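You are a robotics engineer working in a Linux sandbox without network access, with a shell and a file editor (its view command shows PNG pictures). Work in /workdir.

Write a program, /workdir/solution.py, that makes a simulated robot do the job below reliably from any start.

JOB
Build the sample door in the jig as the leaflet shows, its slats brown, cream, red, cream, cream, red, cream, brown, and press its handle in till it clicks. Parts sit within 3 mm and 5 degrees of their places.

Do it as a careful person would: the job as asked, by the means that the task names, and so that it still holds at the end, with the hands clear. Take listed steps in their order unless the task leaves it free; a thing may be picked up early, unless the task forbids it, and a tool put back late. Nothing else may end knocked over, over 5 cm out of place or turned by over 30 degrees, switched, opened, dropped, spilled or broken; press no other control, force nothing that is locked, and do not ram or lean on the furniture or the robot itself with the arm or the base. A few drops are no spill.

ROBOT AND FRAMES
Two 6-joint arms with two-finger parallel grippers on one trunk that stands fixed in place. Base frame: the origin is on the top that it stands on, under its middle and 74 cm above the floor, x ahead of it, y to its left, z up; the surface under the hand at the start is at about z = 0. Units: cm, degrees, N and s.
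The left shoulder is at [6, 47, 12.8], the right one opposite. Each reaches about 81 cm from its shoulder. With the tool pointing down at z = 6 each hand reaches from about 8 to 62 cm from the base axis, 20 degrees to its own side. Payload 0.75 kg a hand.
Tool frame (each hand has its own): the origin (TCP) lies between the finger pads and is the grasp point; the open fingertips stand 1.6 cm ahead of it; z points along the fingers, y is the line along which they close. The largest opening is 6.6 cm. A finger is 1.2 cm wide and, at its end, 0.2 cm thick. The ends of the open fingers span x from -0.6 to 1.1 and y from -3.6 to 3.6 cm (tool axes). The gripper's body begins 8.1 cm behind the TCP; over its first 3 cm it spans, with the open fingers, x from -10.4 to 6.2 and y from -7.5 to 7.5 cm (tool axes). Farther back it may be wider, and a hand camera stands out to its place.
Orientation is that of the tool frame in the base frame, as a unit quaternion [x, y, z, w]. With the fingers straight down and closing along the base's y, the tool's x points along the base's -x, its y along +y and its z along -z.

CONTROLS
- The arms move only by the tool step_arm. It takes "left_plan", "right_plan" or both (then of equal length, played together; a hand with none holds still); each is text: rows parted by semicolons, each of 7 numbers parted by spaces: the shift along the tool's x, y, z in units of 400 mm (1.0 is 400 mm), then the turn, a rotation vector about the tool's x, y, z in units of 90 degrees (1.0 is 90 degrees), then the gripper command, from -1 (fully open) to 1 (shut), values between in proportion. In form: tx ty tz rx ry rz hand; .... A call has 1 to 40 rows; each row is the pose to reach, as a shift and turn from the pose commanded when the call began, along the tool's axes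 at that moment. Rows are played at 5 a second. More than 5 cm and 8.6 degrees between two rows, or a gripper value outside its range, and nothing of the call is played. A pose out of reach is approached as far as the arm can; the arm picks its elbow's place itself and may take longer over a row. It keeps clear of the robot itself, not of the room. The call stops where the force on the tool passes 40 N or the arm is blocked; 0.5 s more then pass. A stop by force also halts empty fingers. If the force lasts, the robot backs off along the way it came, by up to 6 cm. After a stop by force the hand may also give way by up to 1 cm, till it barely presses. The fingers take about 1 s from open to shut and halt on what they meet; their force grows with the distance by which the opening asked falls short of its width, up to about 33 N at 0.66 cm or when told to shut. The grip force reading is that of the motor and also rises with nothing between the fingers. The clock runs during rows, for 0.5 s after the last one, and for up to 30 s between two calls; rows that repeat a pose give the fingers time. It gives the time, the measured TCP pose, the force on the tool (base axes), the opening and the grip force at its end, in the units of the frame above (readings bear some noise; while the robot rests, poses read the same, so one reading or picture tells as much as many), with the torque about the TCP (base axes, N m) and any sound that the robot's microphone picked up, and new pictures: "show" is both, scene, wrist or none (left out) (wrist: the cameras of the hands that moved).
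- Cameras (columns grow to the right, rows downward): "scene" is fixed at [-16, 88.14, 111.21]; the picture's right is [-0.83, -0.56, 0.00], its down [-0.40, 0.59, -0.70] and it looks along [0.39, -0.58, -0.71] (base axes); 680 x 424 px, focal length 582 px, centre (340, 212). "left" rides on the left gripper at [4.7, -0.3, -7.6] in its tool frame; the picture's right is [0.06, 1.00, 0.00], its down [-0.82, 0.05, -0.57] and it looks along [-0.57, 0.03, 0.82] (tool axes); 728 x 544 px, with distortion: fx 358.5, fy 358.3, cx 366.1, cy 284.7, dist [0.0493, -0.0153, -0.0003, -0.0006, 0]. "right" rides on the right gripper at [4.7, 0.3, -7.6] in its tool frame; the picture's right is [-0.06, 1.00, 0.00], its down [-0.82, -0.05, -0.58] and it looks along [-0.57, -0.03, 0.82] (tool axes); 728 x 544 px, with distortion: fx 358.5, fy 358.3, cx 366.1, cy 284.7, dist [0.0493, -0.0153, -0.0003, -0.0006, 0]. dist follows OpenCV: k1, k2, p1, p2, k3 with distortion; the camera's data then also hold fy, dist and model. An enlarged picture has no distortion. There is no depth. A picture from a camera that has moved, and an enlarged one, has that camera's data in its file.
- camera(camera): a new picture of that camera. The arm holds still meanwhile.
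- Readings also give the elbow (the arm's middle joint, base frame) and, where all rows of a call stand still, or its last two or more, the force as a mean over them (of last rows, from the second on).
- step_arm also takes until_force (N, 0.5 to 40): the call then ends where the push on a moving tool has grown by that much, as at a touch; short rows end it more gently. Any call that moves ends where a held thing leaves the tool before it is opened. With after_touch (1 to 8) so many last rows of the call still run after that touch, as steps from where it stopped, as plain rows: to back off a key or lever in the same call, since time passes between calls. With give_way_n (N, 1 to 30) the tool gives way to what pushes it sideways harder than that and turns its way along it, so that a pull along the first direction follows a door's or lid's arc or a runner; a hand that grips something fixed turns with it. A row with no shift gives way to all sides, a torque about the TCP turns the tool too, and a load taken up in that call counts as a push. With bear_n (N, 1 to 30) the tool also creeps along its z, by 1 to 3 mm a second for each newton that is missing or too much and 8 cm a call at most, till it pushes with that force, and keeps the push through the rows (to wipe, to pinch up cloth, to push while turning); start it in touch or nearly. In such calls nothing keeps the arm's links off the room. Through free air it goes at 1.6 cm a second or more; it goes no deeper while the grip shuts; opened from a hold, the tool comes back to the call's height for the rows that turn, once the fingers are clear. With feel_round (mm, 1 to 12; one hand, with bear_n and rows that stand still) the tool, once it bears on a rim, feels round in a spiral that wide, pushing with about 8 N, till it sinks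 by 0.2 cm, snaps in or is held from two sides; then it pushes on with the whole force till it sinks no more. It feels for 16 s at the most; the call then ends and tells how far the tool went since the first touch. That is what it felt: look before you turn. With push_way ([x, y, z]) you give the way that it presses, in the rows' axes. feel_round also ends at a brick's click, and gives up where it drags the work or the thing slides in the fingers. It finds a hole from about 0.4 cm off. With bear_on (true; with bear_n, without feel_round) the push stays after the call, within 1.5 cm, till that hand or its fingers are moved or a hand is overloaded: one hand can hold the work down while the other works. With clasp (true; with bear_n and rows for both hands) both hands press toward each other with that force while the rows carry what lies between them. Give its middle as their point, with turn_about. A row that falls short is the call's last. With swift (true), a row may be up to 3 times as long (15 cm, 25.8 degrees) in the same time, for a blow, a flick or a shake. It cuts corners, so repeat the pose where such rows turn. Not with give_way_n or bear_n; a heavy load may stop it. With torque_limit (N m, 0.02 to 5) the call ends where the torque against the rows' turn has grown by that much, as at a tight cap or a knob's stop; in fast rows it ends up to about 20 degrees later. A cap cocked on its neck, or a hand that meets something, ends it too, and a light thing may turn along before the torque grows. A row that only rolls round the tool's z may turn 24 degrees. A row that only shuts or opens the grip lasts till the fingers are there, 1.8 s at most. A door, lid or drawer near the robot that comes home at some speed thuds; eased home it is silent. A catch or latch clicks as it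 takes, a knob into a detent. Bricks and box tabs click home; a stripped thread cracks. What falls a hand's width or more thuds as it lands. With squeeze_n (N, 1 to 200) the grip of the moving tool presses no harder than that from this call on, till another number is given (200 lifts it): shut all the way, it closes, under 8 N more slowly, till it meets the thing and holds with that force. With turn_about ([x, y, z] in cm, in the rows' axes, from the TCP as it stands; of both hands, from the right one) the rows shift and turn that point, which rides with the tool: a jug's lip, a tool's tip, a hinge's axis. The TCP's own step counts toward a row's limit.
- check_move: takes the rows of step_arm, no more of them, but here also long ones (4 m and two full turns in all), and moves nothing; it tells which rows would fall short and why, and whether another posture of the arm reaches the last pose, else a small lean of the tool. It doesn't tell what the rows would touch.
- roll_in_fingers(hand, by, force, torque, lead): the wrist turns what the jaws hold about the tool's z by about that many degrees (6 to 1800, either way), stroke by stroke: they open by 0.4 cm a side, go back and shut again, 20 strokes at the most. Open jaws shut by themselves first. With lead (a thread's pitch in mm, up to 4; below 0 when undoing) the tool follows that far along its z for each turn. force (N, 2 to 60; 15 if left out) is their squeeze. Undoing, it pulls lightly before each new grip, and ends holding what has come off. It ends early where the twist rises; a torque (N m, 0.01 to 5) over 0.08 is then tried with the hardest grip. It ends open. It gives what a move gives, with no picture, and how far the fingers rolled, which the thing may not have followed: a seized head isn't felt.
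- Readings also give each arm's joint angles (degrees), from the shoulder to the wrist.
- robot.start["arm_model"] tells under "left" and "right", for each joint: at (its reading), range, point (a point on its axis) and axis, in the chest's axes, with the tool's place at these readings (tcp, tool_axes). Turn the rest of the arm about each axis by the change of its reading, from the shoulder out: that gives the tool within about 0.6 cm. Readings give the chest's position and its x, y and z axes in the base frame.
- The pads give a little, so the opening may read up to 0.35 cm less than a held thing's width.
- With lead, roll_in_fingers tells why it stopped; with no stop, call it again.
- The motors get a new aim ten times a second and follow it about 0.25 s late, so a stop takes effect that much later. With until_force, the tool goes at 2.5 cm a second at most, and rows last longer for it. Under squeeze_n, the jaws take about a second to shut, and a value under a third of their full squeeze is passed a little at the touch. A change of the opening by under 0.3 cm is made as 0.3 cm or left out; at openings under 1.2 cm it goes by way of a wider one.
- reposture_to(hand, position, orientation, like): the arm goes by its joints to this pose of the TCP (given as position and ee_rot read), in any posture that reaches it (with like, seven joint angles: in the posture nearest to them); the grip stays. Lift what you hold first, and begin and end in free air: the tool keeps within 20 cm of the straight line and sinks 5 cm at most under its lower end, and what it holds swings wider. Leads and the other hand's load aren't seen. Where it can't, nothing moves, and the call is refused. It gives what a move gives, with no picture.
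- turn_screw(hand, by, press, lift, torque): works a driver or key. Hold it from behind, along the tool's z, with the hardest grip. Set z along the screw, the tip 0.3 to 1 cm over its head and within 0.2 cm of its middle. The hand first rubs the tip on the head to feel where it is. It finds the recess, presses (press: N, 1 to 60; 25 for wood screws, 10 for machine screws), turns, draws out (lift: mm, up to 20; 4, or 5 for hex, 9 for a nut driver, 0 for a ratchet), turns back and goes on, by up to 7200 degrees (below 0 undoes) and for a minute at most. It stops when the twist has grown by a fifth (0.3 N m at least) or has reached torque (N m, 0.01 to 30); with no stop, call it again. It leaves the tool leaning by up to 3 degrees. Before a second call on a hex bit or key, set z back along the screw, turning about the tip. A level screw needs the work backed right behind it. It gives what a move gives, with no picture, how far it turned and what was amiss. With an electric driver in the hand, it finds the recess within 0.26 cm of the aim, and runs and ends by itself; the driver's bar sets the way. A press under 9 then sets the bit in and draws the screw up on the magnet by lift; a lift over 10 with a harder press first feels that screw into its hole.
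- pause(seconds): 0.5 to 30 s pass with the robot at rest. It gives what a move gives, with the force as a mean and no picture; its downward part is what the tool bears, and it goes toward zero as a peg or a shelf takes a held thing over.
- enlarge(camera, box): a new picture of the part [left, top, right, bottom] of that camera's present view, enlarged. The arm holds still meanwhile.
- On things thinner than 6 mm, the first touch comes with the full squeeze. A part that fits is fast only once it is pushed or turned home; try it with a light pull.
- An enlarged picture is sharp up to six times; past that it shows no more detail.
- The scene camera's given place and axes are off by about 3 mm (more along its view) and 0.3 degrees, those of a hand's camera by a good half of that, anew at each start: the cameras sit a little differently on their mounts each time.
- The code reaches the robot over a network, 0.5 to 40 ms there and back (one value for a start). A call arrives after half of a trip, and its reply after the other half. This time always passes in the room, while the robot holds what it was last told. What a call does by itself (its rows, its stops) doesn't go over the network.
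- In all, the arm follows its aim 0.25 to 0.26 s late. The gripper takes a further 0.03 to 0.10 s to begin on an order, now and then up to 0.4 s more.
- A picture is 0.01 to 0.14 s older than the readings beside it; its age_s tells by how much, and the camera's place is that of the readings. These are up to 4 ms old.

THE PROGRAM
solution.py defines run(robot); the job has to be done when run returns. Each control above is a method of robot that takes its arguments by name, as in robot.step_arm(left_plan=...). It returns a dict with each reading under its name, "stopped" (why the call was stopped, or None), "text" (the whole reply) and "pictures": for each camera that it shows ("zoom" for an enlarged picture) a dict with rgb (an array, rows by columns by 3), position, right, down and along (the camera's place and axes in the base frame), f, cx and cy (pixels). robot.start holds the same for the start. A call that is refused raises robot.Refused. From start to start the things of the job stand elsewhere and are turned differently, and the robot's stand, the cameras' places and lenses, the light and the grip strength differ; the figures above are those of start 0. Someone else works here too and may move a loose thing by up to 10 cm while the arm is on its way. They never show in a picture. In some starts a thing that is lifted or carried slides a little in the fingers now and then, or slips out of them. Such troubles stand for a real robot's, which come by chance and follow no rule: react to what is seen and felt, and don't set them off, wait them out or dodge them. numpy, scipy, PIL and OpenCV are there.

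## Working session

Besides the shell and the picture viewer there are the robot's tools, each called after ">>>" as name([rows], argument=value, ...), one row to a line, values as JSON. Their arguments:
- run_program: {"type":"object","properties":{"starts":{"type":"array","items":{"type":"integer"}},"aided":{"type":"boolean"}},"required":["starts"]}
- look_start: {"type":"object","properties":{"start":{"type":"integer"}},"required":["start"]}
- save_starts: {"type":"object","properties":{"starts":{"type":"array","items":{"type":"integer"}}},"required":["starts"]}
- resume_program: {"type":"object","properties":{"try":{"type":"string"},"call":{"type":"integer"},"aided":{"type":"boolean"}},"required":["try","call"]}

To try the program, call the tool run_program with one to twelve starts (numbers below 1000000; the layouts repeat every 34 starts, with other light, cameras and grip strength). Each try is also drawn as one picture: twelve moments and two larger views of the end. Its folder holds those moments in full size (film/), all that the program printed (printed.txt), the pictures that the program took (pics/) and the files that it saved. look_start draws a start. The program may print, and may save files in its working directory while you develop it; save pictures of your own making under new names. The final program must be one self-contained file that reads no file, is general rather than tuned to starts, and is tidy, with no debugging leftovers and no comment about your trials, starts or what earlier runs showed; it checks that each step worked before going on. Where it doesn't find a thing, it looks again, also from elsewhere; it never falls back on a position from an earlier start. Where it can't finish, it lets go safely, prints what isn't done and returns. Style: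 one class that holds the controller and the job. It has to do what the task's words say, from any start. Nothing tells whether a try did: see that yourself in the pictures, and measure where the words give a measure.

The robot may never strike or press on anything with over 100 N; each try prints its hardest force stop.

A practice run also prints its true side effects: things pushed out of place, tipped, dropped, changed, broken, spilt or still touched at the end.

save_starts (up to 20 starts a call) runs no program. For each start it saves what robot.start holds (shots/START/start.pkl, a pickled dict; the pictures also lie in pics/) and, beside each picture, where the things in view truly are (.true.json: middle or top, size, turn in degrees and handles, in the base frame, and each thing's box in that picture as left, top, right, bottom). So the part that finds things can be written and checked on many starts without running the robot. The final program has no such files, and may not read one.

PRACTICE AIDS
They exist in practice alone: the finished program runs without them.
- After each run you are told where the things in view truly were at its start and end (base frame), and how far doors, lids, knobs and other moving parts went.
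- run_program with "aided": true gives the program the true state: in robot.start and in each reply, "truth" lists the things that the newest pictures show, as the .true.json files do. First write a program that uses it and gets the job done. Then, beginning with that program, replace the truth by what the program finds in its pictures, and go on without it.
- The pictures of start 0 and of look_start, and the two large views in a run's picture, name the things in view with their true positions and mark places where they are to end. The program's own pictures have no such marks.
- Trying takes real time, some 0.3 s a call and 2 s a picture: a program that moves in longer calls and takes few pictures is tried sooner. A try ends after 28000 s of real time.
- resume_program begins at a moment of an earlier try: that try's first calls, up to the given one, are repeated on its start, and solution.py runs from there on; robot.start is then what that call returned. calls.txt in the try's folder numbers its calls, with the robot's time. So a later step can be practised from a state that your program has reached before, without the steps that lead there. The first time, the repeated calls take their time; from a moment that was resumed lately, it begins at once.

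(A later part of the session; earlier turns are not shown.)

>>> run_program(starts=[161,162,163,164,165,166,167,168,169,170,171,172])

```text
start 161: the program ran to its end; ended at 1126 s after 768 calls; force stops 0; side effects: none; picture: runs/067_start161/film.png
truly, at the start (base frame, cm): grooved oak stile middle [36.9, -27.1, 1.0], turned -92.0 degrees; grooved oak stile middle [46.8, -37.8, 1.0], turned -92.0 degrees; plain oak rail middle [17.9, -9.5, 1.5], turned 99.0 degrees; walnut slat middle [29.3, 12.1, 0.8], turned 95.0 degrees; maple slat middle [8.9, 23.5, 0.8], turned -59.0 degrees; cherry slat middle [50.9, 24.9, 0.8], turned -91.0 degrees; maple slat middle [44.2, 42.0, 0.8], turned -85.0 degrees; plain oak rail middle [42.0, -45.4, 1.5], turned 17.0 degrees; maple slat middle [54.8, 35.0, 0.8], turned -93.0 degrees; cherry slat middle [21.3, 36.5, 0.8], turned -117.0 degrees; maple slat middle [34.2, 31.6, 0.8], turned -64.0 degrees; walnut slat middle [47.8, 16.9, 0.8], turned 92.0 degrees; slotted oak rail middle [56.9, -2.7, 1.5], turned 81.0 degrees; brass carrying handle middle [33.3, -18.7, 0.7], turned -103.0 degrees; leaflet middle [67.4, 33.0, 13.3], turned -90.0 degrees
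truly, at the end (base frame, cm): grooved oak stile middle [41.0, 9.1, 12.8], turned 90.0 degrees; grooved oak stile middle [41.0, -9.1, 12.8], turned -90.0 degrees; plain oak rail middle [41.0, 0.0, 4.5], turned 90.0 degrees; walnut slat middle [41.0, 0.0, 20.9], turned -90.0 degrees; maple slat middle [41.0, 0.0, 8.4], turned 90.0 degrees; cherry slat middle [41.0, 0.0, 10.0], turned -90.0 degrees; maple slat middle [41.0, 0.0, 19.3], turned 90.0 degrees; plain oak rail middle [41.0, 0.0, 13.9], turned 90.0 degrees; maple slat middle [41.0, 0.0, 16.2], turned 90.0 degrees; cherry slat middle [41.0, 0.0, 17.7], turned 90.0 degrees; maple slat middle [41.0, 0.0, 11.6], turned 90.0 degrees; walnut slat middle [41.0, 0.0, 6.8], turned -90.0 degrees; slotted oak rail middle [41.0, 0.0, 23.2], turned -90.0 degrees; brass carrying handle middle [41.0, 0.0, 25.9], turned 91.0 degrees
Setback with 6 parts in place: the slat doesn't go in.
The door is built and its handle has clicked in.
The tops of the stiles are within 1.9 mm of their places.

start 162: the program ran to its end; ended at 1230 s after 812 calls; force stops 0; side effects: none; picture: runs/067_start162/film.png
truly, at the start (base frame, cm): grooved oak stile middle [54.5, -18.4, 1.0], turned -81.0 degrees; grooved oak stile middle [48.3, -27.2, 1.0], turned -83.0 degrees; plain oak rail middle [15.3, -9.0, 1.5], turned 137.0 degrees; walnut slat middle [45.8, 35.7, 0.8], turned 81.0 degrees; maple slat middle [24.3, 30.8, 0.8], turned -92.0 degrees; cherry slat middle [52.0, 22.5, 0.8], turned -90.0 degrees; maple slat middle [38.7, 31.8, 0.8], turned -91.0 degrees; plain oak rail middle [8.6, -27.5, 1.5], turned 140.0 degrees; maple slat middle [55.4, 34.2, 0.8], turned -90.0 degrees; cherry slat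 middle [11.7, 10.7, 0.8], turned -129.0 degrees; maple slat middle [35.6, 19.7, 0.8], turned -169.0 degrees; walnut slat middle [32.6, 37.9, 0.8], turned -70.0 degrees; slotted oak rail middle [62.3, -1.9, 1.5], turned 25.0 degrees; brass carrying handle middle [29.3, 1.2, 0.7], turned -67.0 degrees
truly, at the end (base frame, cm): grooved oak stile middle [41.0, -9.1, 12.8], turned -90.0 degrees; grooved oak stile middle [41.0, 9.1, 12.8], turned 90.0 degrees; plain oak rail middle [41.0, 0.0, 4.5], turned 90.0 degrees; walnut slat middle [41.0, 0.0, 6.8], turned 90.0 degrees; maple slat middle [41.0, 0.0, 19.3], turned -90.0 degrees; cherry slat middle [41.0, 0.0, 10.0], turned -90.0 degrees; maple slat middle [41.0, -0.1, 11.6], turned -90.0 degrees; plain oak rail middle [41.0, -0.1, 13.9], turned -90.0 degrees; maple slat middle [41.0, 0.0, 16.2], turned 90.0 degrees; cherry slat middle [41.0, 0.0, 17.7], turned -90.0 degrees; maple slat middle [41.0, 0.0, 8.4], turned -90.0 degrees; walnut slat middle [41.0, -0.1, 20.9], turned 90.0 degrees; slotted oak rail middle [41.0, -0.1, 23.2], turned -90.0 degrees; brass carrying handle middle [41.0, -0.1, 25.9], turned 90.0 degrees; leaflet middle [67.6, 33.1, 13.3], turned -91.0 degrees
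Setback with 0 parts in place: the stile doesn't go down into its socket.
Setback with 4 parts in place: the slat has slid too far to be handed over like this.
Setback with 5 parts in place: the slat has slipped out of the left hand.
Setback with 7 parts in place: the right arm was stopped on its way (stopped in row 18 (right hand): the held thing left the tool; the commanded pose is now the measured one).
The door is built and its handle has clicked in.
The tops of the stiles are within 0.8 mm of their places.

start 163: the program ran to its end; ended at 1136 s after 777 calls; force stops 0; side effects: none; picture: runs/067_start163/film.png
truly, at the start (base frame, cm): grooved oak stile middle [43.4, -22.9, 1.0], turned -84.0 degrees; grooved oak stile middle [49.6, -39.0, 1.0], turned -89.0 degrees; plain oak rail middle [13.4, 12.3, 1.5], turned 138.0 degrees; walnut slat middle [47.1, 37.1, 0.8], turned -85.0 degrees; maple slat middle [16.8, 33.7, 0.8], turned 15.0 degrees; cherry slat middle [51.6, 25.6, 0.8], turned 87.0 degrees; maple slat middle [38.9, 30.1, 0.8], turned 85.0 degrees; plain oak rail middle [13.0, -9.9, 1.5], turned -54.0 degrees; maple slat middle [55.1, 31.0, 0.8], turned -90.0 degrees; cherry slat middle [24.1, 21.1, 0.8], turned 87.0 degrees; maple slat middle [31.9, 26.5, 0.8], turned -69.0 degrees; walnut slat middle [58.4, 1.0, 0.8], turned -167.0 degrees; slotted oak rail middle [15.4, -34.3, 1.5], turned 148.0 degrees; brass carrying handle middle [31.3, 1.6, 0.7], turned -127.0 degrees; leaflet middle [67.4, 33.0, 13.3], turned -90.0 degrees
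truly, at the end (base frame, cm): grooved oak stile middle [41.0, -9.1, 12.8], turned -90.0 degrees; grooved oak stile middle [41.0, 9.1, 12.8], turned 90.0 degrees; plain oak rail middle [41.0, -0.1, 13.9], turned 90.0 degrees; walnut slat middle [41.0, -0.1, 20.9], turned 90.0 degrees; maple slat middle [41.0, 0.0, 16.2], turned -90.0 degrees; cherry slat middle [41.0, 0.0, 10.0], turned -90.0 degrees; maple slat middle [41.0, 0.0, 8.4], turned 90.0 degrees; plain oak rail middle [41.0, 0.0, 4.5], turned -90.0 degrees; maple slat middle [41.0, 0.0, 11.6], turned 90.0 degrees; cherry slat middle [41.0, -0.1, 17.7], turned -90.0 degrees; maple slat middle [41.0, -0.1, 19.3], turned -90.0 degrees; walnut slat middle [41.0, 0.0, 6.8], turned -90.0 degrees; slotted oak rail middle [41.0, 0.0, 23.2], turned -90.0 degrees; brass carrying handle middle [41.0, 0.0, 25.9], turned 89.0 degrees
Setback with 5 parts in place: the slat isn't where it was.
The door is built and its handle has clicked in.
The tops of the stiles are within 1.5 mm of their places.

start 164: the program ran to its end; ended at 1286 s after 811 calls; force stops 0; side effects: none; picture: runs/067_start164/film.png
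truly, at the start (base frame, cm): grooved oak stile middle [47.8, -21.8, 1.0], turned -97.0 degrees; grooved oak stile middle [45.4, -39.6, 1.0], turned -86.0 degrees; plain oak rail middle [23.8, 4.8, 1.5], turned 179.0 degrees; walnut slat middle [27.1, 12.1, 0.8], turned 18.0 degrees; maple slat middle [8.3, 24.7, 0.8], turned -124.0 degrees; cherry slat middle [51.9, 32.5, 0.8], turned -69.0 degrees; maple slat middle [38.1, 29.7, 0.8], turned -96.0 degrees; plain oak rail middle [20.7, -32.9, 1.5], turned -44.0 degrees; maple slat middle [51.9, 13.1, 0.8], turned 78.0 degrees; cherry slat middle [24.1, 19.0, 0.8], turned 173.0 degrees; maple slat middle [29.7, 32.2, 0.8], turned -108.0 degrees; walnut slat middle [45.1, 32.3, 0.8], turned -97.0 degrees; slotted oak rail middle [45.9, -48.7, 1.5], turned -174.0 degrees; brass carrying handle middle [28.2, -2.5, 0.7], turned -38.0 degrees
truly, at the end (base frame, cm): grooved oak stile middle [41.0, 9.1, 12.8], turned 90.0 degrees; grooved oak stile middle [41.0, -9.1, 12.8], turned -90.0 degrees; plain oak rail middle [41.0, 0.0, 4.5], turned -90.0 degrees; walnut slat middle [41.0, 0.0, 6.8], turned -90.0 degrees; maple slat middle [41.0, 0.0, 8.4], turned 90.0 degrees; cherry slat middle [41.0, 0.0, 10.0], turned 90.0 degrees; maple slat middle [41.0, 0.0, 16.2], turned 90.0 degrees; plain oak rail middle [41.0, 0.0, 13.9], turned 90.0 degrees; maple slat middle [41.0, 0.0, 11.6], turned -90.0 degrees; cherry slat middle [41.0, 0.0, 17.7], turned -90.0 degrees; maple slat middle [41.0, 0.0, 19.3], turned 90.0 degrees; walnut slat middle [41.0, 0.0, 20.9], turned -90.0 degrees; slotted oak rail middle [41.0, 0.1, 23.2], turned -90.0 degrees; brass carrying handle middle [41.0, 0.1, 25.9], turned 90.0 degrees
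Setback with 0 parts in place: the stile has slipped out of the right hand.
Setback with 0 parts in place: the stile has slipped out of the right hand.
Setback with 2 parts in place: the right arm was stopped on its way (stopped in row 8 (right hand): the held thing left the tool; the commanded pose is now the measured one).
Setback with 3 parts in place: the right arm was stopped on its way (stopped in row 22 (right hand): the held thing left the tool; the commanded pose is now the measured one).
Setback with 5 parts in place: the slat has slid too far to be handed over like this.
The door is built and its handle has clicked in.
The tops of the stiles are within 0.8 mm of their places.

start 165: the program ran to its end; ended at 1295 s after 820 calls; force stops 0; side effects: none; picture: runs/067_start165/film.png
truly, at the start (base frame, cm): grooved oak stile middle [43.9, -32.8, 1.0], turned -110.0 degrees; grooved oak stile middle [49.3, -46.7, 1.0], turned -96.0 degrees; plain oak rail middle [16.9, -16.9, 1.5], turned -127.0 degrees; walnut slat middle [46.3, 11.7, 0.8], turned -19.0 degrees; maple slat middle [32.6, 35.4, 0.8], turned 77.0 degrees; cherry slat middle [47.6, 31.9, 0.8], turned -106.0 degrees; maple slat middle [25.7, 7.0, 0.8], turned -70.0 degrees; plain oak rail middle [27.9, -44.1, 1.5], turned 83.0 degrees; maple slat middle [58.5, -1.8, 0.8], turned 32.0 degrees; cherry slat middle [11.9, 4.9, 0.8], turned 79.0 degrees; maple slat middle [31.7, 3.1, 0.8], turned 89.0 degrees; walnut slat middle [42.2, 26.0, 0.8], turned -90.0 degrees; slotted oak rail middle [56.9, -11.3, 1.5], turned -176.0 degrees; brass carrying handle middle [51.1, -19.6, 0.7], turned 79.0 degrees; leaflet middle [67.3, 28.7, 13.3], turned -91.0 degrees
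truly, at the end (base frame, cm): grooved oak stile middle [41.0, -14.1, 12.8], turned -90.0 degrees; grooved oak stile middle [41.0, 4.1, 12.8], turned 90.0 degrees; plain oak rail middle [41.0, -5.0, 4.5], turned 90.0 degrees; walnut slat middle [41.0, -5.1, 20.9], turned -90.0 degrees; maple slat middle [41.0, -5.0, 8.4], turned -90.0 degrees; cherry slat middle [41.0, -5.1, 17.7], turned 90.0 degrees; maple slat middle [41.0, -5.1, 11.6], turned -90.0 degrees; plain oak rail middle [41.0, -5.1, 13.9], turned 90.0 degrees; maple slat middle [41.0, -5.0, 19.3], turned -90.0 degrees; cherry slat middle [41.0, -5.1, 10.0], turned -90.0 degrees; maple slat middle [41.0, -5.1, 16.2], turned -90.0 degrees; walnut slat middle [41.0, -5.0, 6.8], turned -90.0 degrees; slotted oak rail middle [41.0, -5.0, 23.2], turned -90.0 degrees; brass carrying handle middle [41.0, -5.0, 25.9], turned -91.0 degrees
Setback with 0 parts in place: the slotted rail isn't where it was.
Setback with 7 parts in place: the right arm was stopped on its way (stopped in row 6 (right hand): the held thing left the tool; the commanded pose is now the measured one).
Setback with 8 parts in place: the slat has slipped out of the left hand.
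Setback with 13 parts in place: the right arm was stopped on its way (stopped in row 9 (right hand): the held thing left the tool; the commanded pose is now the measured one).
The door is built and its handle has clicked in.
The tops of the stiles are within 1.5 mm of their places.

start 166: the program ran to its end; ended at 1099 s after 731 calls; force stops 0; side effects: none; picture: runs/067_start166/film.png
truly, at the start (base frame, cm): grooved oak stile middle [48.1, -17.3, 1.0], turned -108.0 degrees; grooved oak stile middle [45.0, -27.2, 1.0], turned -88.0 degrees; plain oak rail middle [56.9, 12.8, 1.5], turned -52.0 degrees; walnut slat middle [46.7, 38.7, 0.8], turned 86.0 degrees; maple slat middle [24.5, 36.3, 0.8], turned -84.0 degrees; cherry slat middle [50.8, 42.5, 0.8], turned -88.0 degrees; maple slat middle [29.7, 40.1, 0.8], turned 95.0 degrees; plain oak rail middle [23.9, 11.4, 1.5], turned -90.0 degrees; maple slat middle [54.9, 43.6, 0.8], turned -94.0 degrees; cherry slat middle [17.7, 26.7, 0.8], turned -82.0 degrees; maple slat middle [36.6, 37.7, 0.8], turned -104.0 degrees; walnut slat middle [42.1, 41.8, 0.8], turned -90.0 degrees; slotted oak rail middle [18.8, -24.4, 1.5], turned 109.0 degrees; brass carrying handle middle [38.1, -8.0, 0.9], turned 0.0 degrees; leaflet middle [67.4, 43.0, 13.3], turned -90.0 degrees
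truly, at the end (base frame, cm): grooved oak stile middle [41.0, 19.1, 12.8], turned 90.0 degrees; grooved oak stile middle [41.0, 0.9, 12.8], turned -90.0 degrees; plain oak rail middle [41.0, 10.0, 4.5], turned -90.0 degrees; walnut slat middle [41.0, 10.0, 6.8], turned -90.0 degrees; maple slat middle [41.0, 10.0, 19.3], turned 90.0 degrees; cherry slat middle [41.0, 10.0, 10.0], turned -90.0 degrees; maple slat middle [41.0, 10.0, 16.2], turned -90.0 degrees; plain oak rail middle [41.0, 10.0, 13.9], turned 90.0 degrees; maple slat middle [41.0, 10.0, 11.6], turned 90.0 degrees; cherry slat middle [41.0, 10.0, 17.7], turned 90.0 degrees; maple slat middle [41.0, 10.0, 8.4], turned -90.0 degrees; walnut slat middle [41.0, 10.0, 20.9], turned -90.0 degrees; slotted oak rail middle [41.0, 10.1, 23.2], turned 90.0 degrees; brass carrying handle middle [41.0, 10.1, 25.9], turned 90.0 degrees; leaflet middle [67.4, 43.0, 13.3], turned -90.0 degrees
Setback with 8 parts in place: the right arm was stopped on its way (stopped in row 10 (right hand): the held thing left the tool; the commanded pose is now the measured one).
The door is built and its handle has clicked in.
The tops of the stiles are within 1.1 mm of their places.

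start 167: the program ran to its end; ended at 1339 s after 885 calls; force stops 0; side effects: none; picture: runs/067_start167/film.png
truly, at the start (base frame, cm): grooved oak stile middle [45.3, -17.1, 1.0], turned -64.0 degrees; grooved oak stile middle [48.2, -30.4, 1.0], turned -91.0 degrees; plain oak rail middle [22.0, 17.1, 1.5], turned -93.0 degrees; walnut slat middle [36.8, 45.3, 0.8], turned 75.0 degrees; maple slat middle [23.5, 42.3, 0.8], turned -96.0 degrees; cherry slat middle [48.4, 38.8, 0.8], turned 79.0 degrees; maple slat middle [47.4, 27.8, 0.8], turned -4.0 degrees; plain oak rail middle [21.2, -29.9, 1.5], turned 47.0 degrees; maple slat middle [55.1, 43.9, 0.8], turned -89.0 degrees; cherry slat middle [29.8, 39.0, 0.8], turned -96.0 degrees; maple slat middle [4.1, 23.7, 0.8], turned 53.0 degrees; walnut slat middle [42.8, 42.9, 0.8], turned -97.0 degrees; slotted oak rail middle [53.8, 2.8, 1.5], turned 100.0 degrees; brass carrying handle middle [30.0, 4.4, 0.7], turned -166.0 degrees
truly, at the end (base frame, cm): grooved oak stile middle [41.0, 0.9, 12.8], turned -90.0 degrees; grooved oak stile middle [41.0, 19.1, 12.8], turned 90.0 degrees; plain oak rail middle [41.0, 9.9, 13.9], turned 90.0 degrees; walnut slat middle [41.0, 9.9, 20.9], turned 90.0 degrees; maple slat middle [41.0, 9.9, 16.2], turned -90.0 degrees; cherry slat middle [41.0, 10.0, 10.0], turned 90.0 degrees; maple slat middle [41.0, 10.0, 11.6], turned 90.0 degrees; plain oak rail middle [41.0, 10.0, 4.5], turned -90.0 degrees; maple slat middle [41.0, 10.0, 19.3], turned -90.0 degrees; cherry slat middle [41.0, 9.9, 17.7], turned 90.0 degrees; maple slat middle [41.0, 10.0, 8.4], turned -90.0 degrees; walnut slat middle [41.0, 10.0, 6.8], turned -90.0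 degrees; slotted oak rail middle [41.0, 10.0, 23.2], turned 90.0 degrees; brass carrying handle middle [41.0, 10.0, 25.9], turned 91.0 degrees; leaflet middle [67.2, 43.5, 13.3], turned -91.0 degrees
Setback with 5 parts in place: the slat has slipped out of the left hand.
Setback with 6 parts in place: the slat has slipped out of the left hand.
Setback with 8 parts in place: the right arm was stopped on its way (stopped in row 1 (left hand): the held thing left the tool; the commanded pose is now the measured one).
The door is built and its handle has clicked in.
The tops of the stiles are within 1.5 mm of their places.

start 168: the program ran to its end; ended at 1033 s after 688 calls; force stops 0; side effects: none; picture: runs/067_start168/film.png
truly, at the start (base frame, cm): grooved oak stile middle [42.7, -28.6, 1.0], turned -105.0 degrees; grooved oak stile middle [45.6, -37.6, 1.0], turned -86.0 degrees; plain oak rail middle [11.0, -12.0, 1.5], turned 90.0 degrees; walnut slat middle [47.6, 31.9, 0.8], turned -95.0 degrees; maple slat middle [36.1, 35.5, 0.8], turned -75.0 degrees; cherry slat middle [53.1, 36.8, 0.8], turned -85.0 degrees; maple slat middle [20.8, 10.8, 0.8], turned -3.0 degrees; plain oak rail middle [36.6, -17.7, 1.5], turned -24.0 degrees; maple slat middle [55.4, 1.7, 0.8], turned 77.0 degrees; cherry slat middle [25.0, 34.0, 0.8], turned -83.0 degrees; maple slat middle [9.2, 26.9, 0.8], turned -101.0 degrees; walnut slat middle [30.2, 26.0, 0.8], turned -85.0 degrees; slotted oak rail middle [56.7, -47.5, 1.5], turned 140.0 degrees; brass carrying handle middle [29.5, 3.1, 0.7], turned 76.0 degrees; leaflet middle [67.3, 34.4, 13.3], turned -89.0 degrees
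truly, at the end (base frame, cm): grooved oak stile middle [41.0, -9.1, 12.8], turned -90.0 degrees; grooved oak stile middle [41.0, 9.1, 12.8], turned 90.0 degrees; plain oak rail middle [41.0, 0.0, 13.9], turned 90.0 degrees; walnut slat middle [41.0, -0.1, 20.9], turned 90.0 degrees; maple slat middle [41.0, -0.1, 19.3], turned -90.0 degrees; cherry slat middle [41.0, 0.0, 10.0], turned -90.0 degrees; maple slat middle [41.0, 0.0, 8.4], turned 90.0 degrees; plain oak rail middle [41.0, 0.0, 4.5], turned 90.0 degrees; maple slat middle [41.0, -0.1, 16.2], turned -90.0 degrees; cherry slat middle [41.0, -0.1, 17.7], turned -90.0 degrees; maple slat middle [41.0, 0.0, 11.6], turned 90.0 degrees; walnut slat middle [41.0, 0.0, 6.8], turned 90.0 degrees; slotted oak rail middle [41.0, 0.0, 23.2], turned -90.0 degrees; brass carrying handle middle [41.0, 0.0, 25.9], turned 90.0 degrees; leaflet middle [67.3, 34.4, 13.3], turned -89.0 degrees
The door is built and its handle has clicked in.
The tops of the stiles are within 1.0 mm of their places.

start 169: the program ran to its end; ended at 1095 s after 727 calls; force stops 0; side effects: none; picture: runs/067_start169/film.png
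truly, at the start (base frame, cm): grooved oak stile middle [53.2, -40.7, 1.0], turned -98.0 degrees; grooved oak stile middle [45.0, -50.7, 1.0], turned -85.0 degrees; plain oak rail middle [27.6, 4.6, 1.5], turned -134.0 degrees; walnut slat middle [49.5, 0.6, 0.8], turned 120.0 degrees; maple slat middle [25.0, 21.0, 0.8], turned -90.0 degrees; cherry slat middle [42.5, 18.8, 0.8], turned 91.0 degrees; maple slat middle [37.4, 18.2, 0.8], turned -94.0 degrees; plain oak rail middle [14.1, -28.0, 1.5], turned -108.0 degrees; maple slat middle [49.9, 19.0, 0.8], turned 114.0 degrees; cherry slat middle [30.3, 23.9, 0.8], turned -89.0 degrees; maple slat middle [33.6, 21.0, 0.8], turned -90.0 degrees; walnut slat middle [9.4, 14.4, 0.8], turned 49.0 degrees; slotted oak rail middle [54.5, -26.4, 1.5], turned 13.0 degrees; brass carrying handle middle [24.1, -9.1, 0.7], turned 165.0 degrees; leaflet middle [66.2, 20.7, 13.3], turned -92.0 degrees
truly, at the end (base frame, cm): grooved oak stile middle [41.0, -19.1, 12.8], turned -90.0 degrees; grooved oak stile middle [41.0, -0.9, 12.8], turned 90.0 degrees; plain oak rail middle [41.0, -10.0, 13.9], turned -90.0 degrees; walnut slat middle [41.0, -10.0, 6.8], turned 90.0 degrees; maple slat middle [41.0, -10.0, 16.2], turned -90.0 degrees; cherry slat middle [41.0, -10.0, 10.0], turned -90.0 degrees; maple slat middle [41.0, -10.0, 11.6], turned -90.0 degrees; plain oak rail middle [41.0, -10.0, 4.5], turned 90.0 degrees; maple slat middle [41.0, -10.0, 19.3], turned 90.0 degrees; cherry slat middle [41.0, -10.0, 17.7], turned 90.0 degrees; maple slat middle [41.0, -10.0, 8.4], turned 90.0 degrees; walnut slat middle [41.0, -10.0, 20.9], turned -90.0 degrees; slotted oak rail middle [41.0, -10.0, 23.2], turned 90.0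 degrees; brass carrying handle middle [41.0, -10.0, 25.9], turned 89.0 degrees
Setback with 7 parts in place: the left arm was stopped on its way (stopped in row 7 (left hand): the held thing left the tool; the commanded pose is now the measured one).
The door is built and its handle has clicked in.
The tops of the stiles are within 1.3 mm of their places.

start 170: the program ran to its end; ended at 1073 s after 709 calls; force stops 0; side effects: none; picture: runs/067_start170/film.png
truly, at the start (base frame, cm): grooved oak stile middle [41.5, -35.9, 1.0], turned -82.0 degrees; grooved oak stile middle [35.7, -47.1, 1.0], turned -95.0 degrees; plain oak rail middle [42.1, -25.4, 1.5], turned 175.0 degrees; walnut slat middle [49.4, 27.2, 0.8], turned -76.0 degrees; maple slat middle [4.9, 15.2, 0.8], turned -134.0 degrees; cherry slat middle [49.8, 8.2, 0.8], turned 127.0 degrees; maple slat middle [31.6, 27.1, 0.8], turned -105.0 degrees; plain oak rail middle [12.6, -27.8, 1.5], turned -124.0 degrees; maple slat middle [55.1, 26.0, 0.8], turned -90.0 degrees; cherry slat middle [22.0, 23.9, 0.8], turned -75.0 degrees; maple slat middle [18.0, 3.1, 0.8], turned -16.0 degrees; walnut slat middle [39.0, 21.7, 0.8], turned -107.0 degrees; slotted oak rail middle [58.3, -9.8, 1.5], turned -90.0 degrees; brass carrying handle middle [34.6, -0.9, 0.8], turned -88.0 degrees; leaflet middle [67.4, 28.0, 13.3], turned -90.0 degrees
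truly, at the end (base frame, cm): grooved oak stile middle [41.0, -14.0, 12.8], turned -90.0 degrees; grooved oak stile middle [41.0, 4.1, 12.8], turned 90.0 degrees; plain oak rail middle [41.0, -5.0, 4.5], turned 90.0 degrees; walnut slat middle [41.0, -5.0, 20.9], turned 90.0 degrees; maple slat middle [41.0, -5.0, 8.4], turned -90.0 degrees; cherry slat middle [41.0, -5.0, 17.7], turned -90.0 degrees; maple slat middle [41.0, -5.0, 16.2], turned -90.0 degrees; plain oak rail middle [41.0, -5.0, 13.9], turned 90.0 degrees; maple slat middle [41.0, -5.0, 19.3], turned 90.0 degrees; cherry slat middle [41.0, -5.0, 10.0], turned -90.0 degrees; maple slat middle [41.0, -5.0, 11.6], turned 90.0 degrees; walnut slat middle [41.0, -5.0, 6.8], turned -90.0 degrees; slotted oak rail middle [41.0, -5.0, 23.2], turned 90.0 degrees; brass carrying handle middle [41.0, -5.0, 25.9], turned 89.0 degrees
The door is built and its handle has clicked in.
The tops of the stiles are within 1.2 mm of their places.

start 171: the program ran to its end; ended at 1393 s after 849 calls; force stops 0; side effects: none; picture: runs/067_start171/film.png
truly, at the start (base frame, cm): grooved oak stile middle [39.2, -41.4, 1.0], turned -85.0 degrees; grooved oak stile middle [37.9, -52.4, 1.0], turned -85.0 degrees; plain oak rail middle [29.3, -2.7, 1.5], turned -84.0 degrees; walnut slat middle [42.9, 10.5, 0.8], turned -179.0 degrees; maple slat middle [17.5, 1.3, 0.8], turned -134.0 degrees; cherry slat middle [52.0, 28.6, 0.8], turned 88.0 degrees; maple slat middle [19.7, 25.2, 0.8], turned 139.0 degrees; plain oak rail middle [17.2, -21.1, 1.5], turned 106.0 degrees; maple slat middle [60.5, -11.8, 0.8], turned 1.0 degrees; cherry slat middle [30.3, 22.3, 0.8], turned -87.0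 degrees; maple slat middle [35.5, 30.1, 0.8], turned 89.0 degrees; walnut slat middle [41.1, 23.1, 0.8], turned -103.0 degrees; slotted oak rail middle [57.9, -22.9, 1.5], turned 173.0 degrees; brass carrying handle middle [7.0, -32.1, 0.7], turned 169.0 degrees; leaflet middle [67.4, 23.0, 13.3], turned -90.0 degrees
truly, at the end (base frame, cm): grooved oak stile middle [41.0, -19.1, 12.8], turned -90.0 degrees; grooved oak stile middle [41.0, -0.9, 12.8], turned 90.0 degrees; plain oak rail middle [41.0, -9.9, 13.9], turned 90.0 degrees; walnut slat middle [41.0, -10.0, 20.9], turned 90.0 degrees; maple slat middle [41.0, -9.9, 19.3], turned 90.0 degrees; cherry slat middle [41.0, -9.9, 17.7], turned -90.0 degrees; maple slat middle [41.0, -10.0, 8.4], turned 90.0 degrees; plain oak rail middle [41.0, -10.0, 4.5], turned 90.0 degrees; maple slat middle [41.0, -10.0, 11.6], turned -90.0 degrees; cherry slat middle [41.0, -10.0, 10.0], turned 90.0 degrees; maple slat middle [41.0, -9.9, 16.2], turned 90.0 degrees; walnut slat middle [41.0, -10.0, 6.8], turned 90.0 degrees; slotted oak rail middle [41.0, -9.9, 23.2], turned -90.0 degrees; brass carrying handle middle [41.0, -9.9, 25.9], turned 90.0 degrees
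Setback with 0 parts in place: the right hand has missed the handle.
Setback with 11 parts in place: the left arm was stopped on its way (stopped in row 10 (left hand): the held thing left the tool; the commanded pose is now the measured one).
Setback with 12 parts in place: the slotted rail has slipped out of the right hand.
The door is built and its handle has clicked in.
The tops of the stiles are within 1.5 mm of their places.

start 172: the program ran to its end; ended at 1108 s after 741 calls; force stops 0; side effects: none; picture: runs/067_start172/film.png
truly, at the start (base frame, cm): grooved oak stile middle [38.6, -28.2, 1.0], turned -89.0 degrees; grooved oak stile middle [50.1, -39.0, 1.0], turned -115.0 degrees; plain oak rail middle [13.6, -9.0, 1.5], turned -49.0 degrees; walnut slat middle [60.7, -0.9, 0.8], turned -66.0 degrees; maple slat middle [15.8, 19.2, 0.8], turned -94.0 degrees; cherry slat middle [50.4, 28.6, 0.8], turned -80.0 degrees; maple slat middle [38.7, 32.5, 0.8], turned -92.0 degrees; plain oak rail middle [28.4, -35.4, 1.5], turned -167.0 degrees; maple slat middle [45.1, 27.4, 0.8], turned -88.0 degrees; cherry slat middle [33.1, 24.8, 0.8], turned -96.0 degrees; maple slat middle [26.1, 0.6, 0.8], turned -85.0 degrees; walnut slat middle [42.2, 31.0, 0.8], turned -90.0 degrees; slotted oak rail middle [48.2, -2.8, 1.5], turned -87.0 degrees; brass carrying handle middle [41.4, -20.9, 0.7], turned -143.0 degrees; leaflet middle [65.9, 36.7, 13.3], turned -95.0 degrees
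truly, at the end (base frame, cm): grooved oak stile middle [41.0, 9.1, 12.8], turned 90.0 degrees; grooved oak stile middle [41.0, -9.1, 12.8], turned -90.0 degrees; plain oak rail middle [41.0, 0.0, 4.5], turned -90.0 degrees; walnut slat middle [41.0, 0.1, 20.9], turned -90.0 degrees; maple slat middle [41.0, 0.1, 16.2], turned -90.0 degrees; cherry slat middle [41.0, 0.1, 10.0], turned 90.0 degrees; maple slat middle [41.0, 0.1, 19.3], turned 90.0 degrees; plain oak rail middle [41.0, 0.1, 13.9], turned -90.0 degrees; maple slat middle [41.0, 0.1, 11.6], turned 90.0 degrees; cherry slat middle [41.0, 0.1, 17.7], turned -90.0 degrees; maple slat middle [41.0, 0.1, 8.4], turned 90.0 degrees; walnut slat middle [41.0, 0.0, 6.8], turned 90.0 degrees; slotted oak rail middle [41.0, 0.1, 23.2], turned 90.0 degrees; brass carrying handle middle [41.0, 0.1, 25.9], turned 90.0 degrees; leaflet middle [65.9, 36.7, 13.3], turned -95.0 degrees
The door is built and its handle has clicked in.
The tops of the stiles are within 1.1 mm of their places.
```

```bash
cd /workdir; cmp solution.py dev/solution_067.py && echo same; ls runs/067_start172 runs/067_start172/film; grep -nE "open\(|pickle|truth|import |trace|#" solution.py | head -60; for s in $(seq 161 172); do echo $s lost=$(grep -cE "slipped out|left the tool" runs/067_start$s/printed.txt) other=$(grep Setback runs/067_start$s/printed.txt | grep -vcE "slipped out|left the tool"); done
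```

```text
same
runs/067_start172:
calls.txt
film
film.png
pics
printed.txt
solution.py

runs/067_start172/film:
00_0s.png
01_38s.png
02_82s.png
03_127s.png
04_184s.png
05_257s.png
06_367s.png
07_514s.png
08_720s.png
09_842s.png
10_987s.png
11_1108s.png
6:import itertools
7:from collections import Counter
8:from contextlib import suppress
9:from functools import cache
10:from types import SimpleNamespace as Record
12:import cv2
13:import numpy as np
14:from scipy.ndimage import maximum_filter
15:from scipy.spatial.transform import Rotation
18:# ---------------------------------------------------------------- geometry
214:# ---------------------------------------------------------------- the job
233:# How each thing may lie on the bench; the parts come in the first way and may fall into the others.
244:# How a fallen part may rest on other things: by how much its lower end is raised, and its tilt.
256:# How a part enters its opening, in the opening's frame: the corner of its foot that goes first, that corner's key
257:# poses (along, across, up, pitch, roll), the depth that shows it is in, what a camera must see and what it enlarges.
275:# ---------------------------------------------------------------- the robot
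384:# The roll and skew of the hand against a part that it picks up, in the order in which they are tried.
387:# How a part may have slid and pivoted between the pads, and by how much less a fit that starts from there counts.
424:# ---------------------------------------------------------------- fitting shapes to pictures
591:# ---------------------------------------------------------------- finding things in a picture
594:# How much lighter, redder and yellower than the bench each stuff looks, as logarithms.
806:# ---------------------------------------------------------------- the controller and the job
808:# What may be amiss in an arm, as standard deviations: its foot, its camera's mount, and for each joint an offset,
809:# a give under load and a wave. The first three numbers place both arms against the jig.
846:    # ------------------------------------------------------------ where the arms truly are
936:    # ------------------------------------------------------------ keeping clear
1037:    # ------------------------------------------------------------ moving
1174:    # ------------------------------------------------------------ looking
1219:    # ------------------------------------------------------------ finding things
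1477:    # ------------------------------------------------------------ choosing grasps
1678:    # ------------------------------------------------------------ taking a part
1962:    # ------------------------------------------------------------ seating a part
2240:    # ------------------------------------------------------------ the job
161 lost=0 other=1
162 lost=2 other=2
163 lost=0 other=1
164 lost=4 other=1
165 lost=3 other=1
166 lost=1 other=0
167 lost=3 other=0
168 lost=0 other=0
169 lost=1 other=0
170 lost=0 other=0
171 lost=2 other=1
172 lost=0 other=0
```

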